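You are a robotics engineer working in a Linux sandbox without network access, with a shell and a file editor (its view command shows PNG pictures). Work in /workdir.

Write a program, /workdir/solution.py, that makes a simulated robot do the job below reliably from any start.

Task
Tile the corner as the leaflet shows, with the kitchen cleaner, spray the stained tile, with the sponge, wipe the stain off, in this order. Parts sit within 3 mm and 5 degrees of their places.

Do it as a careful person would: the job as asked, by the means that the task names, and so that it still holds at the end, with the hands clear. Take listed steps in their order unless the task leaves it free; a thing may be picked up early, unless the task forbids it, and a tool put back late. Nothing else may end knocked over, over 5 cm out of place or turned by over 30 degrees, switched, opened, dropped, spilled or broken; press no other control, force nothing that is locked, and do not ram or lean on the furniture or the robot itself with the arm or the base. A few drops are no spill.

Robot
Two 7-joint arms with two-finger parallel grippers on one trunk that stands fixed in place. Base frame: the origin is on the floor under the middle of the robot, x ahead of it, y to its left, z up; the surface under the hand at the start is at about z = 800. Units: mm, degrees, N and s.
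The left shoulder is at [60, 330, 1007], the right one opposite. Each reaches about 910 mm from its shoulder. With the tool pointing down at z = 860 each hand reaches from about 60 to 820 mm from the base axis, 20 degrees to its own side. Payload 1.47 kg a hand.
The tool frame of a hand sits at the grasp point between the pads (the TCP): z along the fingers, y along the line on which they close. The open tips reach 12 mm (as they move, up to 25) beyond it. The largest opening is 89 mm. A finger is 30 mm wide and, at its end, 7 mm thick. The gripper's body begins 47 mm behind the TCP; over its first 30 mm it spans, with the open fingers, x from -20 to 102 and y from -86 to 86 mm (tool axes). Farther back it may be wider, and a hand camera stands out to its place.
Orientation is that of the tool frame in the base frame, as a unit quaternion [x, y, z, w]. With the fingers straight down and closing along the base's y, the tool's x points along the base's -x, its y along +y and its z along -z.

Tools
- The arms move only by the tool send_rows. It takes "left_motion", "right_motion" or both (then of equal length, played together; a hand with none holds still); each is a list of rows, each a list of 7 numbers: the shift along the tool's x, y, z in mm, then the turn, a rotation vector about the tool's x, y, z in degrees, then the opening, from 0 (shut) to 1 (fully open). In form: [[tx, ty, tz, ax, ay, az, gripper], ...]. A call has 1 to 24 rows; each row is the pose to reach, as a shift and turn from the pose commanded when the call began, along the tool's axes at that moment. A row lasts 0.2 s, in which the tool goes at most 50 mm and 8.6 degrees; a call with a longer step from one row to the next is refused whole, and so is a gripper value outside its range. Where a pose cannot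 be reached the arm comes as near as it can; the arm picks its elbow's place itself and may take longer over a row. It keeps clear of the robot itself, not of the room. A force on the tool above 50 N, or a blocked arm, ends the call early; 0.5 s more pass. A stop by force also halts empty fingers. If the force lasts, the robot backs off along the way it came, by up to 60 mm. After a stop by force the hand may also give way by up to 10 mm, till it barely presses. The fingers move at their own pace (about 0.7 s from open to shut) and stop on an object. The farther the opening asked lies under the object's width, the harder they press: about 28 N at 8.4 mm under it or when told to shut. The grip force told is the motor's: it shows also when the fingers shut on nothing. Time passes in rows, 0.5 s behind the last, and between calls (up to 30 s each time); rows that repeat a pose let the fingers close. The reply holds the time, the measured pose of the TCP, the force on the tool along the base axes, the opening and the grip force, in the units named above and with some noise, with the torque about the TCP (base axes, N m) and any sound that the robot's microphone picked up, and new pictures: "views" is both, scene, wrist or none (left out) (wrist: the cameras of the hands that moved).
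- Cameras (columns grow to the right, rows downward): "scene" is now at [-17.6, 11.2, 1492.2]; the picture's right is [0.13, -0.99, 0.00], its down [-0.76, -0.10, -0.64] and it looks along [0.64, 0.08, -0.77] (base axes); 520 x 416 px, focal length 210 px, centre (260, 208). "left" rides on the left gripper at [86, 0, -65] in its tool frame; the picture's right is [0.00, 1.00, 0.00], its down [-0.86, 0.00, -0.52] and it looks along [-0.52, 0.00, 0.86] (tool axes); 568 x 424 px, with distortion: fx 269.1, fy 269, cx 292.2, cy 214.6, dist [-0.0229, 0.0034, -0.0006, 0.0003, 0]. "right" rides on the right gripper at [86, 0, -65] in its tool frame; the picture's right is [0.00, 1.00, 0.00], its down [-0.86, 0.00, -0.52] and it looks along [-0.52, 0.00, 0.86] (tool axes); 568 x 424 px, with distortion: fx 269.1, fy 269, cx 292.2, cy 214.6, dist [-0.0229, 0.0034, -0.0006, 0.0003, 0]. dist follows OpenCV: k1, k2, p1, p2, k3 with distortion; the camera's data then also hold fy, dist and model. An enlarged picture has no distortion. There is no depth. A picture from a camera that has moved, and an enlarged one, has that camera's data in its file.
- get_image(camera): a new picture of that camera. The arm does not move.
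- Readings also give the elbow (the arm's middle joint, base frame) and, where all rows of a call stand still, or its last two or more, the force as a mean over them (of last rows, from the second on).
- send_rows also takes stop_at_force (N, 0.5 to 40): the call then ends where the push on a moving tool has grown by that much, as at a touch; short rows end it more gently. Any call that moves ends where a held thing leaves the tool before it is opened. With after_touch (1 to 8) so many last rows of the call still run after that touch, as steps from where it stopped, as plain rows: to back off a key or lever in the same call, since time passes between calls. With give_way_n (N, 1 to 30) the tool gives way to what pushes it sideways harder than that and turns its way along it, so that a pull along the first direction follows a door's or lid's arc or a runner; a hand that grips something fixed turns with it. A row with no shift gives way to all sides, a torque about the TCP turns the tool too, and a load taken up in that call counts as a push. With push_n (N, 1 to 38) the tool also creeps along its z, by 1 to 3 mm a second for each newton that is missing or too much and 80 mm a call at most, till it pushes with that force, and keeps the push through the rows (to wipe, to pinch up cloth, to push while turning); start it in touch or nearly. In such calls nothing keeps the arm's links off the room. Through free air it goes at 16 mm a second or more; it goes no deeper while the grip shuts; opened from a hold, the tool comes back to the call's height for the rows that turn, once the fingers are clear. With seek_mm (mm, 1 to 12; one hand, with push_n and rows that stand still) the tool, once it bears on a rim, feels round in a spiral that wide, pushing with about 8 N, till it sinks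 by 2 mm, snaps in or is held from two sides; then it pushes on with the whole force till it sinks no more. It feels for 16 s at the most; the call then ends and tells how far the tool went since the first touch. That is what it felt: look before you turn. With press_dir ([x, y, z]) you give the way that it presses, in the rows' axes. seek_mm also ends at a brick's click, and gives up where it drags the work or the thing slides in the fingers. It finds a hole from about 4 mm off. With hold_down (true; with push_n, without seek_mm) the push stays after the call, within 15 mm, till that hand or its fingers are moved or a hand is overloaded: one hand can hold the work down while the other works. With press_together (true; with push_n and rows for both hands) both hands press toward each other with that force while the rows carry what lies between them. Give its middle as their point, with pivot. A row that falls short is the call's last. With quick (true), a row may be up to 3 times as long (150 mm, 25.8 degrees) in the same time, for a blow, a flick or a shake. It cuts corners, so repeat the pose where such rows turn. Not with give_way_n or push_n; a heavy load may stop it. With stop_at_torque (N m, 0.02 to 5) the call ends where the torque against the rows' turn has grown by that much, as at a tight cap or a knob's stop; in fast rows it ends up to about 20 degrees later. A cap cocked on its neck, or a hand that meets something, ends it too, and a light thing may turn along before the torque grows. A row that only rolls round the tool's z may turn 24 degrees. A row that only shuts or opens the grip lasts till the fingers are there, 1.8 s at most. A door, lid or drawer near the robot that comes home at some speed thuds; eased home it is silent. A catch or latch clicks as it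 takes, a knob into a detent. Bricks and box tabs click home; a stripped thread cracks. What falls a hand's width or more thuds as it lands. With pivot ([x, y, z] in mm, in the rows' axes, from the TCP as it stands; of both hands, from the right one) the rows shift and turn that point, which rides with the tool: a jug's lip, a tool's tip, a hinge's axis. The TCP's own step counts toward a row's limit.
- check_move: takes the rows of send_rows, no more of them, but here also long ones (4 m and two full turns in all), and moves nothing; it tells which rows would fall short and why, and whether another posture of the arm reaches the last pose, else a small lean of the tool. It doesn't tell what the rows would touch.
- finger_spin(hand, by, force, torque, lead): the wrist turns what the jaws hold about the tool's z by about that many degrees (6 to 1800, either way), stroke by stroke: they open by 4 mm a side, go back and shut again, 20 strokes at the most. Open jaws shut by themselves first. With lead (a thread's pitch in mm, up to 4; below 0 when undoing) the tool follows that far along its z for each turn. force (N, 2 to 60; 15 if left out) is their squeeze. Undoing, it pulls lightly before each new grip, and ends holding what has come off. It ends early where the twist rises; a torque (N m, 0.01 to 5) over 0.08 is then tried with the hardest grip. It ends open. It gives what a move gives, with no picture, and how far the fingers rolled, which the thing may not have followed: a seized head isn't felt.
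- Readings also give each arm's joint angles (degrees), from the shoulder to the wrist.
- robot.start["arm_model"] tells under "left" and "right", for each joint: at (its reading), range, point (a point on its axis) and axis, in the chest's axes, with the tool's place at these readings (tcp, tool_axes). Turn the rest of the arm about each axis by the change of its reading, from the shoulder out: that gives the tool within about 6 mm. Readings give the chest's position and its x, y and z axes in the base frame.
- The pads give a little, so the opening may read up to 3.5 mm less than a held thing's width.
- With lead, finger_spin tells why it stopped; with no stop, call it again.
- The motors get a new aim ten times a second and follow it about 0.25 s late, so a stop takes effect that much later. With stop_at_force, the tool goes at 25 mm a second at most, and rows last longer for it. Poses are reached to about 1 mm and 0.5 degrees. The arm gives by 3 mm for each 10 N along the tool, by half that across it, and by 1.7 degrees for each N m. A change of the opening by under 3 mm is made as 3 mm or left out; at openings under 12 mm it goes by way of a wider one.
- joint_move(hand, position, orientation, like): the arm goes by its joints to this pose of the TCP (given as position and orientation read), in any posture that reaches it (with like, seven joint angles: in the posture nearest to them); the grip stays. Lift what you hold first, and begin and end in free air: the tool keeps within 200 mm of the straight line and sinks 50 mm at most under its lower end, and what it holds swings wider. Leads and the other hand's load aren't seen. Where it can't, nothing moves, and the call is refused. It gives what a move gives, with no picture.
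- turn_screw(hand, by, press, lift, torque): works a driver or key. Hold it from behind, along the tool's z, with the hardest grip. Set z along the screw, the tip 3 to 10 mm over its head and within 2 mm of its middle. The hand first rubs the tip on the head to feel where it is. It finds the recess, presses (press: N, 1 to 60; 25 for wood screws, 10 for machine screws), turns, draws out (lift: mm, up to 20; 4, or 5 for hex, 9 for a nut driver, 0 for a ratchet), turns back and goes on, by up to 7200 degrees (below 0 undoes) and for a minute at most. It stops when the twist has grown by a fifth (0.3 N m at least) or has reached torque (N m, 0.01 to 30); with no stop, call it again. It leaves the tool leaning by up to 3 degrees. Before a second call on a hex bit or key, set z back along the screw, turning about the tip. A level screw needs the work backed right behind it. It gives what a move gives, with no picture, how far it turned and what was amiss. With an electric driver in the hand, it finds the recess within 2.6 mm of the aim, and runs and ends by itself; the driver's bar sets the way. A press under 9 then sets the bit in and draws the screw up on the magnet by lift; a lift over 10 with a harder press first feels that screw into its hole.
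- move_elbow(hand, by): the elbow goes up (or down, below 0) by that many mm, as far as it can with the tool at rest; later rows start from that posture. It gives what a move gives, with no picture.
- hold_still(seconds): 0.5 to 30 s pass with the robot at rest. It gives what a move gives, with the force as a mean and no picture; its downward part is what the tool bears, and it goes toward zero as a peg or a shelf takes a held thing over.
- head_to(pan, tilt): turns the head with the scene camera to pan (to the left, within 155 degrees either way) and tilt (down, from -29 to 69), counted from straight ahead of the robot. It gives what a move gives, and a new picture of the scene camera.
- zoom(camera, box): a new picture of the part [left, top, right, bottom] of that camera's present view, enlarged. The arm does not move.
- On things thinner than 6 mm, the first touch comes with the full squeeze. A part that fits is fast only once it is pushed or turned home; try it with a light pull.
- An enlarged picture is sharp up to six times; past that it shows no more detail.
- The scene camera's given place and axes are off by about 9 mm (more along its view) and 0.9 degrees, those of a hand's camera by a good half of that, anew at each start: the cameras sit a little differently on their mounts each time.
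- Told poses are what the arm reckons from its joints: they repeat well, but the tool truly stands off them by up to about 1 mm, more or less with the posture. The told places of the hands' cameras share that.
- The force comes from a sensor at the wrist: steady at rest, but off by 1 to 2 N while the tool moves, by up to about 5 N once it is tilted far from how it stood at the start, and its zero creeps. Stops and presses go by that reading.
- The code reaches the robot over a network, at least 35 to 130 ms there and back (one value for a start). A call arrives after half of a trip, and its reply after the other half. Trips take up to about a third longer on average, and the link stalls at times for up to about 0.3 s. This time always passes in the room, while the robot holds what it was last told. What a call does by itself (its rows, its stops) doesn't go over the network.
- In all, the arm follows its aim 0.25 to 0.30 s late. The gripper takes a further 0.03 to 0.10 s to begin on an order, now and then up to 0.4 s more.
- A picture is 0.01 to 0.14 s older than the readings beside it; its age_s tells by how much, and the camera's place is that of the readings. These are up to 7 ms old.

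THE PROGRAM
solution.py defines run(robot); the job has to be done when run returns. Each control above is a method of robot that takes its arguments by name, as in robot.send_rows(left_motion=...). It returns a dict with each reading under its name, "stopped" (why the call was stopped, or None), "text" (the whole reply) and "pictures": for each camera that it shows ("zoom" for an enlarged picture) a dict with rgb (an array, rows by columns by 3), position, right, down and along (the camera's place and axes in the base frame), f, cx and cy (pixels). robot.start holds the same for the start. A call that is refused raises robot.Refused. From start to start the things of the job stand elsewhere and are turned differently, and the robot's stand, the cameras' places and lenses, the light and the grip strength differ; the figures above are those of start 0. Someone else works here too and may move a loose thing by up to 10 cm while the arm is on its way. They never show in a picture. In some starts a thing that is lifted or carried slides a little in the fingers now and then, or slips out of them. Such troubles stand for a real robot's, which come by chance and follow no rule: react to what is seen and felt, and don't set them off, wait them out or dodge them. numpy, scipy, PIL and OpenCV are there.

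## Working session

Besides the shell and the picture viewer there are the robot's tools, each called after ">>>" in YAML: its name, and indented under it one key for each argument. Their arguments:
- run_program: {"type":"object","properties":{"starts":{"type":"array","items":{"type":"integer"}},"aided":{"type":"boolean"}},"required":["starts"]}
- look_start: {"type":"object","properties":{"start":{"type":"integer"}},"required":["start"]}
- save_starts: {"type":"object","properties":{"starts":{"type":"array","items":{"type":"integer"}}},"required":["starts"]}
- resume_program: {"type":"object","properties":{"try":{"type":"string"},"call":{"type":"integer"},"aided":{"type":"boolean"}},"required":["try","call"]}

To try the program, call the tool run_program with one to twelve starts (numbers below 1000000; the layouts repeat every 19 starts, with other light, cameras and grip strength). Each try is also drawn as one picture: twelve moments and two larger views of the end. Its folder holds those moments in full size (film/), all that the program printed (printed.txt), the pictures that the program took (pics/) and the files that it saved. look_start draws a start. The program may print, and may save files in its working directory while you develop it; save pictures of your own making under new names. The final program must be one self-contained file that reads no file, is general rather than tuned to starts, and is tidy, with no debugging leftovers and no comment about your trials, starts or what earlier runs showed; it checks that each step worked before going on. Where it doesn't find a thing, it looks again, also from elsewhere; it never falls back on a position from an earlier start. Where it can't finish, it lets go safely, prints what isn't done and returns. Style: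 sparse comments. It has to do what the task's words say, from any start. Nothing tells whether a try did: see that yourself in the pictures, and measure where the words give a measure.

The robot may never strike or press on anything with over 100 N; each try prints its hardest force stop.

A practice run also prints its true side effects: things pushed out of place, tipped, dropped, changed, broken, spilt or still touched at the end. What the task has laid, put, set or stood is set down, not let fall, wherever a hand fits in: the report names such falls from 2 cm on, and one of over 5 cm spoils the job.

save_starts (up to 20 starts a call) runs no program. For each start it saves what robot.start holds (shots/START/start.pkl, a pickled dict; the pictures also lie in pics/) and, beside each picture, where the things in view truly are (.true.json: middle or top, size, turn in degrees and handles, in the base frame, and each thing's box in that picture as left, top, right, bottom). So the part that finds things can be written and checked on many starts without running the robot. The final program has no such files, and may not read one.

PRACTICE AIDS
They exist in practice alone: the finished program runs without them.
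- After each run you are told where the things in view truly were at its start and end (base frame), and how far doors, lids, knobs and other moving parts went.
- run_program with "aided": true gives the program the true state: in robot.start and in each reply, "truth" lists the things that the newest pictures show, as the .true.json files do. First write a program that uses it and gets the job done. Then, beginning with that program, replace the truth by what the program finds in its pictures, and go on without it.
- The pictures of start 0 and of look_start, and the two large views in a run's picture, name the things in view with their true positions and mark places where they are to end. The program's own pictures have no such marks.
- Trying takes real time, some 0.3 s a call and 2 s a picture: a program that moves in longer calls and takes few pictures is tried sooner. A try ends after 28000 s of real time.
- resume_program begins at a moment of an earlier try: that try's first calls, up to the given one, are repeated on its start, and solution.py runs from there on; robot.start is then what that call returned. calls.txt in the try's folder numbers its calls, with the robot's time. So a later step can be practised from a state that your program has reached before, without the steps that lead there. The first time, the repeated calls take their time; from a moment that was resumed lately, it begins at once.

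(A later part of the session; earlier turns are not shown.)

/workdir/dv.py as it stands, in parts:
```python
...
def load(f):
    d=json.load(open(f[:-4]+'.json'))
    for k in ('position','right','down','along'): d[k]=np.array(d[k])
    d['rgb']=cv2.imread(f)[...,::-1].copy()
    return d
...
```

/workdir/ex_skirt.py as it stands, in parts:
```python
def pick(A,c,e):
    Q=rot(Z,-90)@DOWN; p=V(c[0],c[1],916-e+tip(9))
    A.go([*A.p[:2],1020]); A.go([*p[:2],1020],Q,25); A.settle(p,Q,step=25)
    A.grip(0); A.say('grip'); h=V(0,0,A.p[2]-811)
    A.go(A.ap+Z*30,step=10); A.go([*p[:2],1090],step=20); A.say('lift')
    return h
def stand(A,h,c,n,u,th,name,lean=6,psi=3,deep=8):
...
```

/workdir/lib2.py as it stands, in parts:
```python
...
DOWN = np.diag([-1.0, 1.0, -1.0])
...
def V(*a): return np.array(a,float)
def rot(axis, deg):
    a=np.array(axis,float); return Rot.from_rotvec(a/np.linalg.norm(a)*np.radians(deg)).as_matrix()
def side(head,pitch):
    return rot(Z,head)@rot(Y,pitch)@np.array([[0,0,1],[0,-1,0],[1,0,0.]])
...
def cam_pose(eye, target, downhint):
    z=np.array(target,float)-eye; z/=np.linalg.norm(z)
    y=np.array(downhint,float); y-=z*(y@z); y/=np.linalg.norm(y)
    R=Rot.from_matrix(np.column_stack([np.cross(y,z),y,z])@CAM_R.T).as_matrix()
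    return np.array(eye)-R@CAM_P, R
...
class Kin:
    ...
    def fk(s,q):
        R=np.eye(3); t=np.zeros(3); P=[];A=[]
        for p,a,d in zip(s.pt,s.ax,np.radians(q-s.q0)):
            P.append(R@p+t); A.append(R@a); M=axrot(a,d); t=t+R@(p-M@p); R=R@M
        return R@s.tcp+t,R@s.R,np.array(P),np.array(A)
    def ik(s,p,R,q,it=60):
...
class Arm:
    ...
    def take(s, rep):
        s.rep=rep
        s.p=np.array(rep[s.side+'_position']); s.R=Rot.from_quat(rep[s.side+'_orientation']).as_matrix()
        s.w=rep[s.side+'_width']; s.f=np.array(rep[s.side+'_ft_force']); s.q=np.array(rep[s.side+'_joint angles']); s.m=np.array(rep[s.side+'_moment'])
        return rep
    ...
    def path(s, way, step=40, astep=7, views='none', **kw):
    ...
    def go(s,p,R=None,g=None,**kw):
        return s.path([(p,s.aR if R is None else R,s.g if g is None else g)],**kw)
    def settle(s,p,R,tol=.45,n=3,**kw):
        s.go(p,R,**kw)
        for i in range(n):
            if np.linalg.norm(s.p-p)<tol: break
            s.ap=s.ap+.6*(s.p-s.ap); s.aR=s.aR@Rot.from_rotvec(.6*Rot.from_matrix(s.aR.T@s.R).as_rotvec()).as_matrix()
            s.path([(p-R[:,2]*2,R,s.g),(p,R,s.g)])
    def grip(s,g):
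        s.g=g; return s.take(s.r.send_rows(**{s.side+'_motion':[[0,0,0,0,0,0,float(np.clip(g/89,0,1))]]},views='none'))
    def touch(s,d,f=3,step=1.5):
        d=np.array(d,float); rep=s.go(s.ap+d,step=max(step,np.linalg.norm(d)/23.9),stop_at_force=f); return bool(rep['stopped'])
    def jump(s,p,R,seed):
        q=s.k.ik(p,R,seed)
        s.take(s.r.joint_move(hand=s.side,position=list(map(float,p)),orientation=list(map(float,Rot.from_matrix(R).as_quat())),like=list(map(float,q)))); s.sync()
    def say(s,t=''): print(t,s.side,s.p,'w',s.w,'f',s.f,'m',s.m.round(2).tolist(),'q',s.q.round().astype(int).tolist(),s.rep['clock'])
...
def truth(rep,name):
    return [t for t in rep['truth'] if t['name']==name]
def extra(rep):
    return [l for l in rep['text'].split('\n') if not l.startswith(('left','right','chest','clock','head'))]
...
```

```bash
cd /workdir; cat > t.py <<'EOF'
exec(open('lib2.py').read())
st=pickle.load(open('shots/10/start.pkl','rb'))
KR,KL=Kin(st,'right'),Kin(st,'left')
def fam(p,R):
    best=None
    for q3 in (-60,-30,0,30,60):
      for q5 in (-80,0,80):
        az=np.degrees(np.arctan2(p[1]+330,p[0]-60))
        q=KR.ik(p,R,[az-q3*.7,10,q3,110,q5,-50,-q5])
        if q is not None and q[5]<0:
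            m=np.minimum(q-KR.lim[:,0],KR.lim[:,1]-q).min(); el=KR.fk(q)[2][3][2]
            sc=min(m,30)+min(el-1100,150)/5-abs(q[2])/10
            if best is None or sc>best[0]: best=(sc,round(m),round(el),q.round().astype(int).tolist())
    return best and best[1:]
for x0,y0 in ((400,-34),(400,166),(500,116)):
    print('=====',x0,y0)
    for h in (-30,-15,0,20,45,90,120,140):
        print('collar',h,fam(V(x0-6,y0-60,1055),side(h,12)), fam(V(x0-20,y0-60,949),side(h,15)))
for p in ((886,-303),(838,-420),(768,-386),(858,-205),(779,-246)):
    print(p,[(h,(lambda o:o and o[:2])(fam(V(*p,1008),side(h,12)))) for h in (-70,-55,-40,40,55,70)])
EOF
python t.py
```

```text
===== 400 -34
collar -30 (20, 1254, [106, 26, -40, 119, 116, -75, -44]) (28, 1214, [103, 37, -32, 123, 121, -67, -31])
collar -15 (36, 1263, [-42, -26, 111, 135, 109, -59, -41]) (33, 1243, [109, 29, -33, 140, 103, -62, -18])
collar 0 (23, 1301, [82, -1, -8, 151, 82, -72, -30]) (24, 1271, [85, 17, -9, 157, 78, -71, -6])
collar 20 (13, 1302, [75, -17, -10, 168, 54, -61, -25]) (9, 1285, [50, 11, 11, 172, 41, -78, 0])
collar 45 (9, 1298, [0, -22, 11, 172, -43, -57, 23]) (5, 1287, [23, 9, -1, 176, -22, -80, -2])
collar 90 (34, 1256, [119, -28, -116, 130, -114, -61, 44]) (32, 1239, [-35, 30, 33, 138, -106, -63, 21])
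collar 120 (10, 1207, [-25, 40, 41, 97, -132, -85, 55]) (17, 1177, [-21, 46, 32, 104, -135, -78, 42])
collar 140 None None
===== 400 166
collar -30 None (5, 1054, [88, 72, -28, 46, 135, -90, -66])
collar -15 (23, 1163, [101, 50, -38, 75, 126, -72, -67]) (26, 1130, [100, 57, -31, 80, 126, -69, -55])
collar 0 (27, 1229, [95, 32, -19, 101, 100, -68, -50]) (29, 1192, [94, 42, -15, 106, 99, -66, -36])
collar 20 (31, 1274, [71, 16, 8, 127, 70, -64, -36]) (30, 1238, [81, 29, -2, 131, 66, -65, -18])
collar 45 (33, 1297, [58, 3, 3, 148, 21, -51, -10]) (29, 1263, [59, 21, 3, 149, 19, -66, -5])
collar 90 (34, 1265, [13, 20, 13, 122, -79, -61, 38]) (34, 1233, [16, 31, 12, 129, -72, -61, 19])
collar 120 (23, 1163, [4, 50, 38, 75, -126, -72, 67]) (28, 1138, [5, 55, 32, 85, -124, -67, 53])
collar 140 None None
===== 500 116
collar -30 (14, 1104, [78, 62, -34, 47, 131, -81, -78]) (18, 1084, [81, 66, -29, 59, 130, -77, -64])
collar -15 (32, 1184, [91, 45, -35, 84, 116, -63, -62]) (28, 1162, [80, 49, -15, 91, 105, -67, -45])
collar 0 (34, 1243, [79, 28, -14, 108, 86, -61, -45]) (30, 1209, [71, 37, -2, 113, 80, -65, -30])
collar 20 (41, 1279, [62, 14, -1, 132, 53, -54, -27]) (31, 1243, [55, 27, 6, 135, 46, -64, -15])
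collar 45 (38, 1291, [39, 7, -1, 143, -9, -49, 5]) (33, 1257, [41, 23, -1, 144, -5, -62, 2])
collar 90 (30, 1224, [5, 33, 13, 99, -94, -65, 51]) (32, 1195, [6, 41, 11, 107, -90, -63, 34])
collar 120 None (10, 1047, [10, 73, 27, 42, -132, -85, 69])
collar 140 None None
(886, -303) [(-70, None), (-55, None), (-40, None), (40, None), (55, None), (70, None)]
(838, -420) [(-70, None), (-55, None), (-40, None), (40, None), (55, None), (70, None)]
(768, -386) [(-70, None), (-55, None), (-40, (40, 1160)), (40, (32, 1104)), (55, None), (70, None)]
(858, -205) [(-70, None), (-55, None), (-40, None), (40, None), (55, None), (70, None)]
(779, -246) [(-70, None), (-55, None), (-40, None), (40, (43, 1156)), (55, None), (70, None)]
```

```bash
cd /workdir; cat > t.py <<'EOF'
exec(open('lib2.py').read())
st=pickle.load(open('shots/10/start.pkl','rb'))
KR,KL=Kin(st,'right'),Kin(st,'left')
B=[((779,-246),102),((810,-401),177),((886,-303),-90),((870,-322),-93),((838,-321),143),((803,-278),162),((788,-281),94),((838,-420),106),((804,-290),-84),((821,-425),134),((858,-205),-60),((819,-416),98)]
for p,az in B:
    a0=np.degrees(np.arctan2(p[1]+330,p[0]-60)); out=[]
    for pitch in (5,20):
      for seed in ([a0,50,0,90,0,-30,0],):
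        r=[]
        for sg in (-1,1):
            q=np.array(seed,float); last=None
            for h in np.arange(0,90,3):
                Q=side(a0+sg*h,pitch); q2=KR.ik(V(*p,1008)-Q[:,2]*8,Q,q,150)
                if q2 is None: break
                q=q2; last=(round(a0+sg*h),q.round().astype(int).tolist())
            r.append(last)
        out.append((pitch,r))
    print(p,az,out)
EOF
python t.py
```

```text
(779, -246) 102 [(5, [(-38, [30, 68, -4, 47, 88, -65, -65]), (52, [-16, 68, 4, 47, -88, -65, 65])]), (20, [(-35, [32, 63, -17, 42, 121, -54, -88]), (49, [-19, 63, 16, 42, -121, -54, 88])])]
(810, -401) 177 [(5, [(-44, [18, 68, -8, 47, 87, -57, -64]), (34, [-28, 68, 8, 47, -87, -57, 64])]), (20, [(-77, [28, 88, -106, 32, 35, 79, 75]), (67, [-39, 88, 106, 32, -35, 79, -75])])]
(886, -303) -90 [(5, [(-22, [26, 72, -26, 44, 89, -33, -56]), (26, [-22, 72, 26, 44, -89, -33, 56])]), (20, [(-52, [32, 85, -93, 33, 29, 56, 68]), (56, [-28, 85, 93, 33, -29, 56, -68])])]
(870, -322) -93 [(5, [(-26, [25, 69, -21, 48, 86, -38, -56]), (28, [-23, 69, 21, 48, -86, -38, 56])]), (20, [(-56, [36, 87, -97, 40, 32, 57, 67]), (58, [-34, 87, 97, 40, -32, 58, -67])])]
(838, -321) 143 [(5, [(-32, [24, 66, -13, 52, 84, -48, -58]), (34, [-23, 66, 13, 52, -84, -48, 58])]), (20, [(-65, [35, 88, -103, 35, 34, 71, 72]), (67, [-33, 88, 103, 34, -34, 71, -72])])]
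(803, -278) 162 [(5, [(-38, [26, 71, -6, 39, 90, -60, -69]), (46, [-18, 71, 6, 39, -90, -60, 69])]), (20, [(-68, [43, 90, -107, 42, 37, 76, 72]), (76, [-35, 90, 107, 42, -37, 76, -72])])]
(788, -281) 94 [(5, [(-41, [26, 71, -4, 40, 90, -64, -69]), (49, [-19, 71, 4, 40, -90, -64, 69])]), (20, [(-71, [45, 90, -107, 44, 36, 79, 73]), (79, [-37, 90, 107, 44, -36, 79, -73])])]
(838, -420) 106 [(5, [(-40, [17, 69, -13, 46, 87, -48, -62]), (26, [-30, 69, 13, 46, -87, -48, 62])]), (20, [(-70, [31, 88, -102, 43, 35, 64, 69]), (56, [-45, 88, 102, 43, -35, 64, -69])])]
(804, -290) -84 [(5, [(-39, [25, 72, -6, 39, 90, -60, -69]), (45, [-19, 72, 6, 39, -90, -60, 70])]), (20, [(-69, [42, 90, -107, 42, 37, 76, 72]), (75, [-36, 90, 107, 42, -36, 76, -72])])]
(821, -425) 134 [(5, [(-43, [16, 67, -10, 49, 87, -52, -62]), (29, [-30, 67, 10, 48, -87, -52, 62])]), (20, [(-76, [26, 87, -104, 32, 34, 76, 74]), (62, [-40, 87, 104, 32, -34, 76, -74])])]
(858, -205) -60 [(5, [(-18, [33, 68, -20, 51, 84, -39, -53]), (36, [-15, 68, 20, 51, -84, -39, 53])]), (20, [(-48, [45, 87, -97, 43, 33, 57, 67]), (66, [-27, 87, 97, 42, -33, 57, -67])])]
(819, -416) 98 [(5, [(-42, [17, 66, -10, 52, 85, -53, -59]), (30, [-30, 66, 10, 52, -85, -53, 60])]), (20, [(-75, [29, 88, -105, 36, 35, 74, 73]), (63, [-42, 88, 105, 36, -35, 74, -73])])]
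```

```bash
cd /workdir; sed -n '1,/^def run/p' ex_skirt.py | head -n -1 > ex.py; cat >> ex.py <<'EOF'
def wrap(a): return (a+180)%360-180
def bottle(robot,cam='right'):
    rep=robot.get_image(camera=cam); t=truth(rep,'kitchen cleaner')
    if not t: t=truth(robot.get_image(camera='scene'),'kitchen cleaner')
    t=t[0]; az=wrap(t['yaw']+180); c=np.array(t['centre'])-2.7*(rot(Z,az)@X); c[2]=t['foot_top_z'][0]
    print('  BOTTLE',c,az,t['tilt']); return c,az
PITCH=8
def take_neck(A,c,h):
    Q=side(h,PITCH); p=c+Z*209-Q[:,2]*14
    A.path([(p-Q[:,2]*110+Z*15,Q,40),(p-Q[:,2]*60,Q,40)],step=30); A.settle(p-Q[:,2]*35,Q); A.go(p,Q,step=5,stop_at_force=2); A.say('at'); A.r.get_image(camera=A.side)
    A.grip(0); A.say('grip'); return p-c
def put_neck(A,c,h):
    Q=side(h,PITCH); p=c+Z*209-Q[:,2]*14
    A.go(p+Z*6,Q,step=10); A.touch(-Z*12,5); A.say('down'); A.grip(42); A.go(A.ap-Q[:,2]*60,step=12); A.go(A.ap-Q[:,2]*50+Z*15)
def run(robot):
    R=Arm(robot,'right'); L=Arm(robot,'left')
    L.go([250,480,1150],DOWN)
    P=truth(robot.start,'corner panel')[0]['centre']; x0,y0=P[0]-5.8,P[1]+5.7
    h=pick(R,(P[0]-71,P[1]-296),12); stand(R,h,V(x0+69.2,y0,840),-X,Y,-90,'stained tile')
    R.go(V(450,-250,1200),rot(Z,-45)@DOWN)
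    R.jump(V(600,-350,1150),side(0,20),[0,30,0,90,0,-30,0]); R.say('jump')
    c0,az=bottle(robot)
    a0=np.degrees(np.arctan2(c0[1]+330,c0[0]-60))
    hs=a0+np.arange(-30,31,1.); al=wrap(az-hs); cost=np.where(abs(al)>130,(180-abs(al))*5,abs(al)*.5)+abs(hs-a0)*.3+100*(abs(al)>90)*(abs(al)<168)
    h1=hs[cost.argmin()]; al=wrap(az-h1); print('h1',h1,al)
    take_neck(R,c0,h1); R.go(R.ap+Z*30,step=8); R.say('lift')
    S=V(x0-6,np.clip(60,y0-60,y0+110),840)
    h2=np.clip(wrap(-al),-10,115) if abs(al)<130 else 115
    R.path([(V(c0[0]-100,c0[1],1180),side(h1,PITCH),0),(S+V(0,0,340),side(h2,PITCH),0)],step=20,astep=4); R.say('over')
    put_neck(R,S,h2); c,H=bottle(robot)
    if abs(H)>15:
        h3=np.clip(H+30,10,100); take_neck(R,c,h3); R.go(R.ap+Z*8,step=4)
        Q=side(h3-H,PITCH); R.go(S+Z*217-Q[:,2]*14,Q,astep=4); put_neck(R,S,h3-H); c,H=bottle(robot)
    Q=side(H,15); p=c+rot(Z,H)@V(-14,0,104)
    R.go(R.ap+Z*60-R.R[:,2]*40); R.say('clear')
    R.jump(p-Q[:,2]*130+Z*60,Q,[50,0,25,130,-95,70,135]); R.say('jump')
    R.go(p-Q[:,2]*100,Q,89); R.go(p,Q,step=15); R.grip(0); R.say('body'); robot.get_image(camera='right')
    R.go(p+Z*30,step=8); R.take(robot.hold_still(seconds=1)); R.say('lift')
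    B=rot(Y,50); N=V(x0+60,y0,875)-B[:,0]*190; O=N-B@V(58,0,259)
    R.go(V(p[0]-120,y0,1010),Q,step=15); R.go(O+B@V(-14,0,104),B@side(0,15),step=15,astep=4); R.say('aim'); bottle(robot)
    QL=B@side(-90,20); T=O+B@V(15,0,214)
    L.jump(T-QL[:,2]*140+Z*60,QL,[0,-10,0,130,60,100,-80]); L.say('jump')
    L.go(T-QL[:,2]*100,QL,80); L.r.get_image(camera='left'); L.go(T-QL[:,2]*10,QL,step=10); L.say('trigger'); L.r.get_image(camera='left')
    robot.get_image(camera='scene')
    for i in range(3):
        rep=L.grip(0); L.say('squeeze'); print(extra(rep),rep['left_finger_force']); robot.get_image(camera='right'); rep=robot.get_image(camera='left'); print([t for t in rep['truth'] if 'clean' in t['name'] or 'stain' in t['name']])
        rep=L.grip(72); print(extra(rep))
    L.go(T-QL[:,2]*140,QL); robot.get_image(camera='scene')
    e,Q=cam_pose(V(x0-120,y0+60,1000),V(x0+60,y0,875),-Z)
    R.go(V(p[0]-120,y0,1010),side(H,15),step=15,astep=4); robot.get_image(camera='scene')
EOF
cat lib2.py ex.py > solution.py
```

```text
(no output)
```

>>> run_program:
  starts: [10,12]
  aided: true

```text
start 10: the program ran to its end; ended at 110 s after 76 calls; force stops 0; side effects: none; picture: runs/016_start10/film.png
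truly, at the start (base frame, mm): white floor tile middle [285.0, 285.0, 824.0], turned 0.0 degrees; white floor tile middle [258.0, 155.0, 824.0], turned -90.0 degrees; white floor tile middle [258.0, -139.0, 824.0], turned -90.0 degrees; white floor tile middle [258.0, -286.0, 824.0], turned -90.0 degrees; grey floor tile middle [432.0, 265.0, 824.0], turned 0.0 degrees; grey floor tile middle [432.0, 335.0, 824.0], turned 0.0 degrees; grey floor tile middle [258.0, 8.0, 824.0], turned -90.0 degrees; skirting tile middle [479.0, -286.0, 863.0], turned -90.0 degrees; stained tile middle [335.0, -286.0, 863.0], turned -90.0 degrees; skirting tile middle [383.0, -286.0, 863.0], turned -90.0 degrees; skirting tile middle [431.0, -286.0, 863.0], turned -90.0 degrees; kitchen cleaner middle [841.0, -432.0, 935.0], turned 151.0 degrees; sponge middle [655.0, -316.0, 816.0]; corner panel middle [406.0, 10.0, 873.0], turned -90.0 degrees; tiling board middle [355.0, -10.0, 816.0], turned -90.0 degrees; blue nozzle middle [728.0, 23.0, 1068.0], turned to 0.0 degrees (shut 0.0, open 90.0)
truly, at the end (base frame, mm): white floor tile middle [285.0, 285.0, 824.0], turned 0.0 degrees; white floor tile middle [258.0, 155.0, 824.0], turned -90.0 degrees; white floor tile middle [258.0, -139.0, 824.0], turned -90.0 degrees; white floor tile middle [258.0, -286.0, 824.0], turned -90.0 degrees; grey floor tile middle [432.0, 265.0, 824.0], turned 0.0 degrees; grey floor tile middle [432.0, 335.0, 824.0], turned 0.0 degrees; grey floor tile middle [258.0, 8.0, 824.0], turned -90.0 degrees; skirting tile middle [479.0, -286.0, 863.0], turned -90.0 degrees; stained tile middle [465.0, 16.0, 873.0], turned -90.0 degrees; skirting tile middle [383.0, -286.0, 863.0], turned -90.0 degrees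; skirting tile middle [431.0, -286.0, 863.0], turned -90.0 degrees; kitchen cleaner middle [410.0, -79.0, 912.0], turned -174.0 degrees; sponge middle [655.0, -316.0, 816.0]; tiling board middle [355.0, -10.0, 816.0], turned -90.0 degrees; corner panel middle [406.0, 10.0, 873.0], turned -90.0 degrees; kitchen cleaner trigger middle [458.0, -158.0, 943.0], turned to -0.0 degrees (shut 0.0, open 20.0)
truly, parts that move: blue nozzle turns from 0 (shut) to 90 (open) degrees: 0 at the start, 0 to 0 on the way, 0 at the end; blue trigger turns from 0 (shut) to 30 (open) degrees: -0 at the start, -0 to -0 on the way, -0 at the end; kitchen cleaner trigger turns from 0 (shut) to 20 (open) degrees: -0 at the start, -0 to -0 on the way, -0 at the end; soap dispenser pump slides from 0 (shut) to 13 (open) mm: -0 at the start, -0 to -0 on the way, -0 at the end
 -423.7 1040.2] w 32.7 f [ 0.  -0.1 -7.6] m [0.02, 0.07, 0.13] q [-9, 52, 28, 76, 50, -53, -56] 51.9
over right [ 393.2   58.1 1179.8] w 32.7 f [ 0.7 -0.1 -7.5] m [-0.05, 0.15, 0.08] q [39, 20, 48, 105, 82, -88, -63] 60.8
down right [ 378.9   59.  1050.9] w 32.7 f [-0.2 -0.2 -4.1] m [0.02, 0.04, 0.14] q [57, 27, 28, 118, 80, -88, -38] 66.0
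  BOTTLE [393.3  59.  840. ] 0.0 0
clear right [ 231.1   56.2 1147.2] w 42.6 f [ 0.4 -0.4  0. ] m [-0.04, 0.0, 0.15] q [93, 16, 9, 111, 101, -95, -52] 70.6
jump right [ 253.7   59.3 1037.2] w 42.6 f [ 0.1  0.  -0.1] m [-0.04, -0.02, 0.09] q [56, -9, 37, 136, -72, 80, 128] 76.0
body right [379.1  58.  944.3] w 0.0 f [ 0.2 -0.1  0.2] m [-0.03, 0.03, 0.11] q [46, 8, 29, 136, -94, 72, 140] 80.8
lift right [378.5  57.8 974.1] w 0.0 f [ 0.1 -0.1  0. ] m [-0.03, -0.01, 0.11] q [46, 3, 29, 136, -92, 70, 136] 83.9
aim right [173.2  15.2 976.5] w 0.0 f [0.  0.  0.2] m [-0.01, 0.01, 0.02] q [68, -24, 16, 142, -21, 60, 93] 89.4
  BOTTLE [407.3 -79.3 833. ] 6.0 69
jump left [ 312.8  146.5 1115.6] w 88.9 f [0.2 0.1 0.3] m [0.04, 0.01, -0.02] q [-4, -26, -7, 142, 64, 105, -71] 92.2
trigger left [ 278.6   25.  1026.4] w 80.2 f [0.4 0.2 0.3] m [0.05, 0.02, -0.05] q [7, -25, 9, 156, 83, 84, -78] 95.6
squeeze left [ 278.7   25.2 1026.5] w 0.0 f [0.4 0.2 0.3] m [0.04, 0.02, -0.05] q [7, -25, 9, 156, 83, 84, -78] 97.3
[] 23.2
[{'name': 'stained tile', 'centre': [465.0, 16.0, 873.0], 'size': [113.0, 9.0, 105.0], 'yaw': -90.0, 'tilt': 0, 'foot_top_z': [821.0, 926.0]}, {'name': 'kitchen cleaner', 'centre': [410.0, -79.0, 912.0], 'size': [111.0, 58.0, 270.0], 'yaw': -174.0, 'tilt': 69, 'foot_top_z': [833.0, 992.0]}]
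[]
squeeze left [ 278.7   25.2 1026.6] w 0.0 f [0.4 0.1 0.3] m [0.05, 0.02, -0.06] q [7, -25, 9, 156, 83, 84, -78] 100.2
[] 20.5
[{'name': 'stained tile', 'centre': [465.0, 16.0, 873.0], 'size': [113.0, 9.0, 105.0], 'yaw': -90.0, 'tilt': 0, 'foot_top_z': [821.0, 926.0]}, {'name': 'kitchen cleaner', 'centre': [410.0, -79.0, 912.0], 'size': [111.0, 58.0, 270.0], 'yaw': -174.0, 'tilt': 69, 'foot_top_z': [833.0, 992.0]}]
[]
squeeze left [ 278.7   25.2 1026.6] w 0.0 f [0.5 0.  0.3] m [0.06, 0.02, -0.07] q [7, -25, 9, 156, 83, 84, -78] 103.4
[] 21.1
[{'name': 'stained tile', 'centre': [465.0, 16.0, 873.0], 'size': [113.0, 9.0, 105.0], 'yaw': -90.0, 'tilt': 0, 'foot_top_z': [821.0, 926.0]}, {'name': 'kitchen cleaner', 'centre': [410.0, -79.0, 912.0], 'size': [111.0, 58.0, 270.0], 'yaw': -174.0, 'tilt': 69, 'foot_top_z': [833.0, 992.0]}]
[]

start 12: the program crashed; ended at 93 s after 60 calls; force stops 5, the hardest at 73 N; side effects: paper roll was pushed out of place; scrubbing brush was pushed out of place; picture: runs/016_start12/film.png
truly, at the start (base frame, mm): white floor tile middle [285.0, 285.0, 824.0], turned 0.0 degrees; white floor tile middle [258.0, 155.0, 824.0], turned -90.0 degrees; white floor tile middle [258.0, -139.0, 824.0], turned -90.0 degrees; white floor tile middle [258.0, -286.0, 824.0], turned -90.0 degrees; grey floor tile middle [432.0, 265.0, 824.0], turned 0.0 degrees; grey floor tile middle [432.0, 335.0, 824.0], turned 0.0 degrees; grey floor tile middle [258.0, 8.0, 824.0], turned -90.0 degrees; skirting tile middle [479.0, -286.0, 863.0], turned -90.0 degrees; stained tile middle [335.0, -286.0, 863.0], turned -90.0 degrees; skirting tile middle [383.0, -286.0, 863.0], turned -90.0 degrees; skirting tile middle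 [431.0, -286.0, 863.0], turned -90.0 degrees; kitchen cleaner middle [778.0, -427.0, 935.0], turned -76.0 degrees; sponge middle [617.0, -307.0, 816.0]; corner panel middle [406.0, 10.0, 873.0], turned -90.0 degrees; blue nozzle middle [728.0, 23.0, 1068.0], turned to 0.0 degrees (shut 0.0, open 90.0); spray head middle [721.0, -28.0, 945.0], turned -97.0 degrees
truly, at the end (base frame, mm): white floor tile middle [285.0, 285.0, 824.0], turned 0.0 degrees; white floor tile middle [258.0, 155.0, 824.0], turned -90.0 degrees; white floor tile middle [258.0, -139.0, 824.0], turned -90.0 degrees; white floor tile middle [258.0, -286.0, 824.0], turned -90.0 degrees; grey floor tile middle [432.0, 265.0, 824.0], turned 0.0 degrees; grey floor tile middle [432.0, 335.0, 824.0], turned 0.0 degrees; grey floor tile middle [258.0, 8.0, 824.0], turned -90.0 degrees; skirting tile middle [479.0, -286.0, 863.0], turned -90.0 degrees; stained tile middle [465.0, 16.0, 873.0], turned -90.0 degrees; skirting tile middle [383.0, -286.0, 863.0], turned -90.0 degrees; skirting tile middle [431.0, -286.0, 863.0], turned -90.0 degrees; kitchen cleaner middle [778.0, -427.0, 935.0], turned -76.0 degrees; sponge middle [617.0, -307.0, 816.0]; corner panel middle [406.0, 10.0, 873.0], turned -90.0 degrees; tiling board middle [355.0, -10.0, 816.0], turned -90.0 degrees
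truly, parts that move: blue nozzle turns from 0 (shut) to 90 (open) degrees: 0 at the start, 0 to 0 on the way, 0 at the end; kitchen cleaner trigger turns from 0 (shut) to 20 (open) degrees: -0 at the start, -0 to -0 on the way, -0 at the end; soap dispenser pump slides from 0 (shut) to 13 (open) mm: -0 at the start, -0 to -0 on the way, -0 at the end; blue trigger turns from 0 (shut) to 30 (open) degrees: -0 at the start, -0 to -0 on the way, -0 at the end
now the measured one
at right [ 730.3 -453.3 1068.5] w 39.7 f [ 0.7 -1.1  2.4] m [-0.11, 0.24, 0.16] q [1, 45, -45, 90, -56, -72, 57] 46.4
grip right [ 730.2 -453.1 1068.8] w 0.0 f [ 0.9 -0.6  2.8] m [-0.14, 0.27, 0.11] q [1, 45, -45, 90, -56, -72, 57] 47.6
lift right [ 730.2 -453.  1098.5] w 0.0 f [ 0.5 -1.1  0.4] m [0.04, 0.04, 0.14] q [0, 42, -45, 88, -58, -71, 61] 49.0
over right [ 391.9   57.9 1181.6] w 0.0 f [-0.1 -0.9 -0.9] m [0.0, -0.14, 0.08] q [-59, -38, 118, 88, 125, -64, -76] 57.1
down right [ 379.6   61.7 1047.4] w 0.0 f [ 0.1 -0.9 -1. ] m [-0.01, -0.15, 0.1] q [-56, -51, 121, 101, 128, -56, -57] 62.5
  BOTTLE [ 778.7 -429.6  800. ] 104.0 0
SHORT right [ 713.  -446.2 1047.1] [ 724.7 -460.3 1046.1] [18.4  2.6]
SHORT right [ 712.9 -446.2 1047. ] [ 791.4 -501.8 1019.3] [100.1  18.1]
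SHORT right [ 712.9 -446.2 1047. ] [ 787.1 -477.4 1015.8] [86.3 18.1]
SHORT right [ 712.9 -446.2 1047. ] [ 787.1 -477.4 1015.8] [86.3 18.1]
SHORT right [ 712.9 -446.2 1047. ] [ 787.1 -477.4 1015.8] [86.3 18.1]
SHORT right [ 712.9 -446.2 1047. ] [ 787.1 -477.4 1015.8] [86.3 18.1]
SHORT right [ 713.  -444.8 1046.7] [ 781.1 -443.3 1010.9] [76.9 18. ]
at right [ 713.  -444.8 1046.7] w 39.0 f [-0.1 -0.5  2.7] m [-0.35, 0.02, -0.04] q [-40, 87, 106, 19, -19, 105, -84] 77.5
grip right [ 712.9 -444.9 1046.9] w 0.0 f [-0.1 -0.6  2.6] m [-0.35, 0.02, -0.03] q [-40, 87, 106, 19, -19, 105, -84] 78.7
down right [ 380.    60.8 1044.8] w 0.0 f [ 0.  -0.8 -0.4] m [0.03, -0.06, 0.08] q [-57, -41, 128, 110, 114, -56, -47] 88.0
  BOTTLE [ 778.7 -429.6  800. ] 104.0 0
clear right [ 231.9   71.4 1141.6] w 41.6 f [ 0.1 -0.9 -0.2] m [0.02, -0.03, 0.11] q [-53, -26, 145, 101, 114, -85, -60] 92.8
Traceback (most recent call last):
  File "solution.py", line 178, in run
    R.jump(p-Q[:,2]*130+Z*60,Q,[50,0,25,130,-95,70,135]); R.say('jump')
    ~~~~~~^^^^^^^^^^^^^^^^^^^^^^^^^^^^^^^^^^^^^^^^^^^^^^
  File "solution.py", line 92, in jump
    s.take(s.r.joint_move(hand=s.side,position=list(map(float,p)),orientation=list(map(float,Rot.from_matrix(R).as_quat())),like=list(map(float,q)))); s.sync()
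                                                                                                                                      ~~~^^^^^^^^^
TypeError: 'NoneType' object is not iterable
```

```bash
cd /workdir; for s in 10 12; do tail -n +12 runs/016_start$s/printed.txt | cut -c1-400; done
```

```text
   TRUTH  [465.0, 16.0, 873.0] -90.0 0 [821.0, 926.0]
jump right [ 599.8 -350.1 1149.8] w 13.7 f [0.2 0.1 0.1] m [-0.03, 0.01, 0.08] q [3, -18, -9, 143, -16, -16, 11] 41.4
  BOTTLE [ 838.6 -430.7  800. ] -29.0 0
h1 -28.3684127717175 -0.6315872282825126
at right [ 826.4 -424.  1010.7] w 39.5 f [ 0.1 -0.1  0.1] m [-0.03, 0.0, 0.1] q [-9, 55, 28, 76, 46, -55, -52] 49.4
grip right [ 826.4 -424.1 1010.8] w 32.7 f [0.2 0.  0.2] m [-0.04, 0.0, 0.07] q [-10, 55, 28, 76, 46, -55, -53] 50.4
lift right [ 826.9 -423.7 1040.2] w 32.7 f [ 0.  -0.1 -7.6] m [0.02, 0.07, 0.13] q [-9, 52, 28, 76, 50, -53, -56] 51.9
over right [ 393.2   58.1 1179.8] w 32.7 f [ 0.7 -0.1 -7.5] m [-0.05, 0.15, 0.08] q [39, 20, 48, 105, 82, -88, -63] 60.8
down right [ 378.9   59.  1050.9] w 32.7 f [-0.2 -0.2 -4.1] m [0.02, 0.04, 0.14] q [57, 27, 28, 118, 80, -88, -38] 66.0
  BOTTLE [393.3  59.  840. ] 0.0 0
clear right [ 231.1   56.2 1147.2] w 42.6 f [ 0.4 -0.4  0. ] m [-0.04, 0.0, 0.15] q [93, 16, 9, 111, 101, -95, -52] 70.6
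jump right [ 253.7   59.3 1037.2] w 42.6 f [ 0.1  0.  -0.1] m [-0.04, -0.02, 0.09] q [56, -9, 37, 136, -72, 80, 128] 76.0
body right [379.1  58.  944.3] w 0.0 f [ 0.2 -0.1  0.2] m [-0.03, 0.03, 0.11] q [46, 8, 29, 136, -94, 72, 140] 80.8
lift right [378.5  57.8 974.1] w 0.0 f [ 0.1 -0.1  0. ] m [-0.03, -0.01, 0.11] q [46, 3, 29, 136, -92, 70, 136] 83.9
aim right [173.2  15.2 976.5] w 0.0 f [0.  0.  0.2] m [-0.01, 0.01, 0.02] q [68, -24, 16, 142, -21, 60, 93] 89.4
  BOTTLE [407.3 -79.3 833. ] 6.0 69
jump left [ 312.8  146.5 1115.6] w 88.9 f [0.2 0.1 0.3] m [0.04, 0.01, -0.02] q [-4, -26, -7, 142, 64, 105, -71] 92.2
trigger left [ 278.6   25.  1026.4] w 80.2 f [0.4 0.2 0.3] m [0.05, 0.02, -0.05] q [7, -25, 9, 156, 83, 84, -78] 95.6
squeeze left [ 278.7   25.2 1026.5] w 0.0 f [0.4 0.2 0.3] m [0.04, 0.02, -0.05] q [7, -25, 9, 156, 83, 84, -78] 97.3
[] 23.2
[{'name': 'stained tile', 'centre': [465.0, 16.0, 873.0], 'size': [113.0, 9.0, 105.0], 'yaw': -90.0, 'tilt': 0, 'foot_top_z': [821.0, 926.0]}, {'name': 'kitchen cleaner', 'centre': [410.0, -79.0, 912.0], 'size': [111.0, 58.0, 270.0], 'yaw': -174.0, 'tilt': 69, 'foot_top_z': [833.0, 992.0]}]
[]
squeeze left [ 278.7   25.2 1026.6] w 0.0 f [0.4 0.1 0.3] m [0.05, 0.02, -0.06] q [7, -25, 9, 156, 83, 84, -78] 100.2
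[] 20.5
[{'name': 'stained tile', 'centre': [465.0, 16.0, 873.0], 'size': [113.0, 9.0, 105.0], 'yaw': -90.0, 'tilt': 0, 'foot_top_z': [821.0, 926.0]}, {'name': 'kitchen cleaner', 'centre': [410.0, -79.0, 912.0], 'size': [111.0, 58.0, 270.0], 'yaw': -174.0, 'tilt': 69, 'foot_top_z': [833.0, 992.0]}]
[]
squeeze left [ 278.7   25.2 1026.6] w 0.0 f [0.5 0.  0.3] m [0.06, 0.02, -0.07] q [7, -25, 9, 156, 83, 84, -78] 103.4
[] 21.1
[{'name': 'stained tile', 'centre': [465.0, 16.0, 873.0], 'size': [113.0, 9.0, 105.0], 'yaw': -90.0, 'tilt': 0, 'foot_top_z': [821.0, 926.0]}, {'name': 'kitchen cleaner', 'centre': [410.0, -79.0, 912.0], 'size': [111.0, 58.0, 270.0], 'yaw': -174.0, 'tilt': 69, 'foot_top_z': [833.0, 992.0]}]
[]
   TRUTH  [465.0, 16.0, 873.0] -90.0 0 [821.0, 926.0]
jump right [ 600.3 -350.7 1150.6] w 13.4 f [ 0.3 -1.  -0.4] m [0.05, -0.05, 0.08] q [2, -18, -9, 143, -19, -16, 14] 39.1
  BOTTLE [ 778.7 -429.6  800. ] 104.0 0
h1 22.107945180872896 81.89205481912711
STOP right stopped in row 7 (right hand): the force on the tool passed its limit at 72 N (the readings are from after the stop); the commanded pose is now the measured one
STOP right stopped in row 3 (right hand): the force on the tool passed its limit at 69 N (the readings are from after the stop); the commanded pose is now the measured one
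STOP right stopped in row 3 (right hand): the force on the tool passed its limit at 73 N (the readings are from after the stop); the commanded pose is now the measured one
STOP right stopped in row 3 (right hand): the force on the tool passed its limit at 64 N (the readings are from after the stop); the commanded pose is now the measured one
STOP right stopped in row 3 (right hand): the force on the tool passed its limit at 63 N (the readings are from after the stop); the commanded pose is now the measured one
at right [ 730.3 -453.3 1068.5] w 39.7 f [ 0.7 -1.1  2.4] m [-0.11, 0.24, 0.16] q [1, 45, -45, 90, -56, -72, 57] 46.4
grip right [ 730.2 -453.1 1068.8] w 0.0 f [ 0.9 -0.6  2.8] m [-0.14, 0.27, 0.11] q [1, 45, -45, 90, -56, -72, 57] 47.6
lift right [ 730.2 -453.  1098.5] w 0.0 f [ 0.5 -1.1  0.4] m [0.04, 0.04, 0.14] q [0, 42, -45, 88, -58, -71, 61] 49.0
over right [ 391.9   57.9 1181.6] w 0.0 f [-0.1 -0.9 -0.9] m [0.0, -0.14, 0.08] q [-59, -38, 118, 88, 125, -64, -76] 57.1
down right [ 379.6   61.7 1047.4] w 0.0 f [ 0.1 -0.9 -1. ] m [-0.01, -0.15, 0.1] q [-56, -51, 121, 101, 128, -56, -57] 62.5
  BOTTLE [ 778.7 -429.6  800. ] 104.0 0
SHORT right [ 713.  -446.2 1047.1] [ 724.7 -460.3 1046.1] [18.4  2.6]
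SHORT right [ 712.9 -446.2 1047. ] [ 791.4 -501.8 1019.3] [100.1  18.1]
SHORT right [ 712.9 -446.2 1047. ] [ 787.1 -477.4 1015.8] [86.3 18.1]
SHORT right [ 712.9 -446.2 1047. ] [ 787.1 -477.4 1015.8] [86.3 18.1]
SHORT right [ 712.9 -446.2 1047. ] [ 787.1 -477.4 1015.8] [86.3 18.1]
SHORT right [ 712.9 -446.2 1047. ] [ 787.1 -477.4 1015.8] [86.3 18.1]
SHORT right [ 713.  -444.8 1046.7] [ 781.1 -443.3 1010.9] [76.9 18. ]
at right [ 713.  -444.8 1046.7] w 39.0 f [-0.1 -0.5  2.7] m [-0.35, 0.02, -0.04] q [-40, 87, 106, 19, -19, 105, -84] 77.5
grip right [ 712.9 -444.9 1046.9] w 0.0 f [-0.1 -0.6  2.6] m [-0.35, 0.02, -0.03] q [-40, 87, 106, 19, -19, 105, -84] 78.7
down right [ 380.    60.8 1044.8] w 0.0 f [ 0.  -0.8 -0.4] m [0.03, -0.06, 0.08] q [-57, -41, 128, 110, 114, -56, -47] 88.0
  BOTTLE [ 778.7 -429.6  800. ] 104.0 0
clear right [ 231.9   71.4 1141.6] w 41.6 f [ 0.1 -0.9 -0.2] m [0.02, -0.03, 0.11] q [-53, -26, 145, 101, 114, -85, -60] 92.8
Traceback (most recent call last):
  File "solution.py", line 178, in run
    R.jump(p-Q[:,2]*130+Z*60,Q,[50,0,25,130,-95,70,135]); R.say('jump')
    ~~~~~~^^^^^^^^^^^^^^^^^^^^^^^^^^^^^^^^^^^^^^^^^^^^^^
  File "solution.py", line 92, in jump
    s.take(s.r.joint_move(hand=s.side,position=list(map(float,p)),orientation=list(map(float,Rot.from_matrix(R).as_quat())),like=list(map(float,q)))); s.sync()
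                                                                                                                                      ~~~^^^^^^^^^
TypeError: 'NoneType' object is not iterable
```

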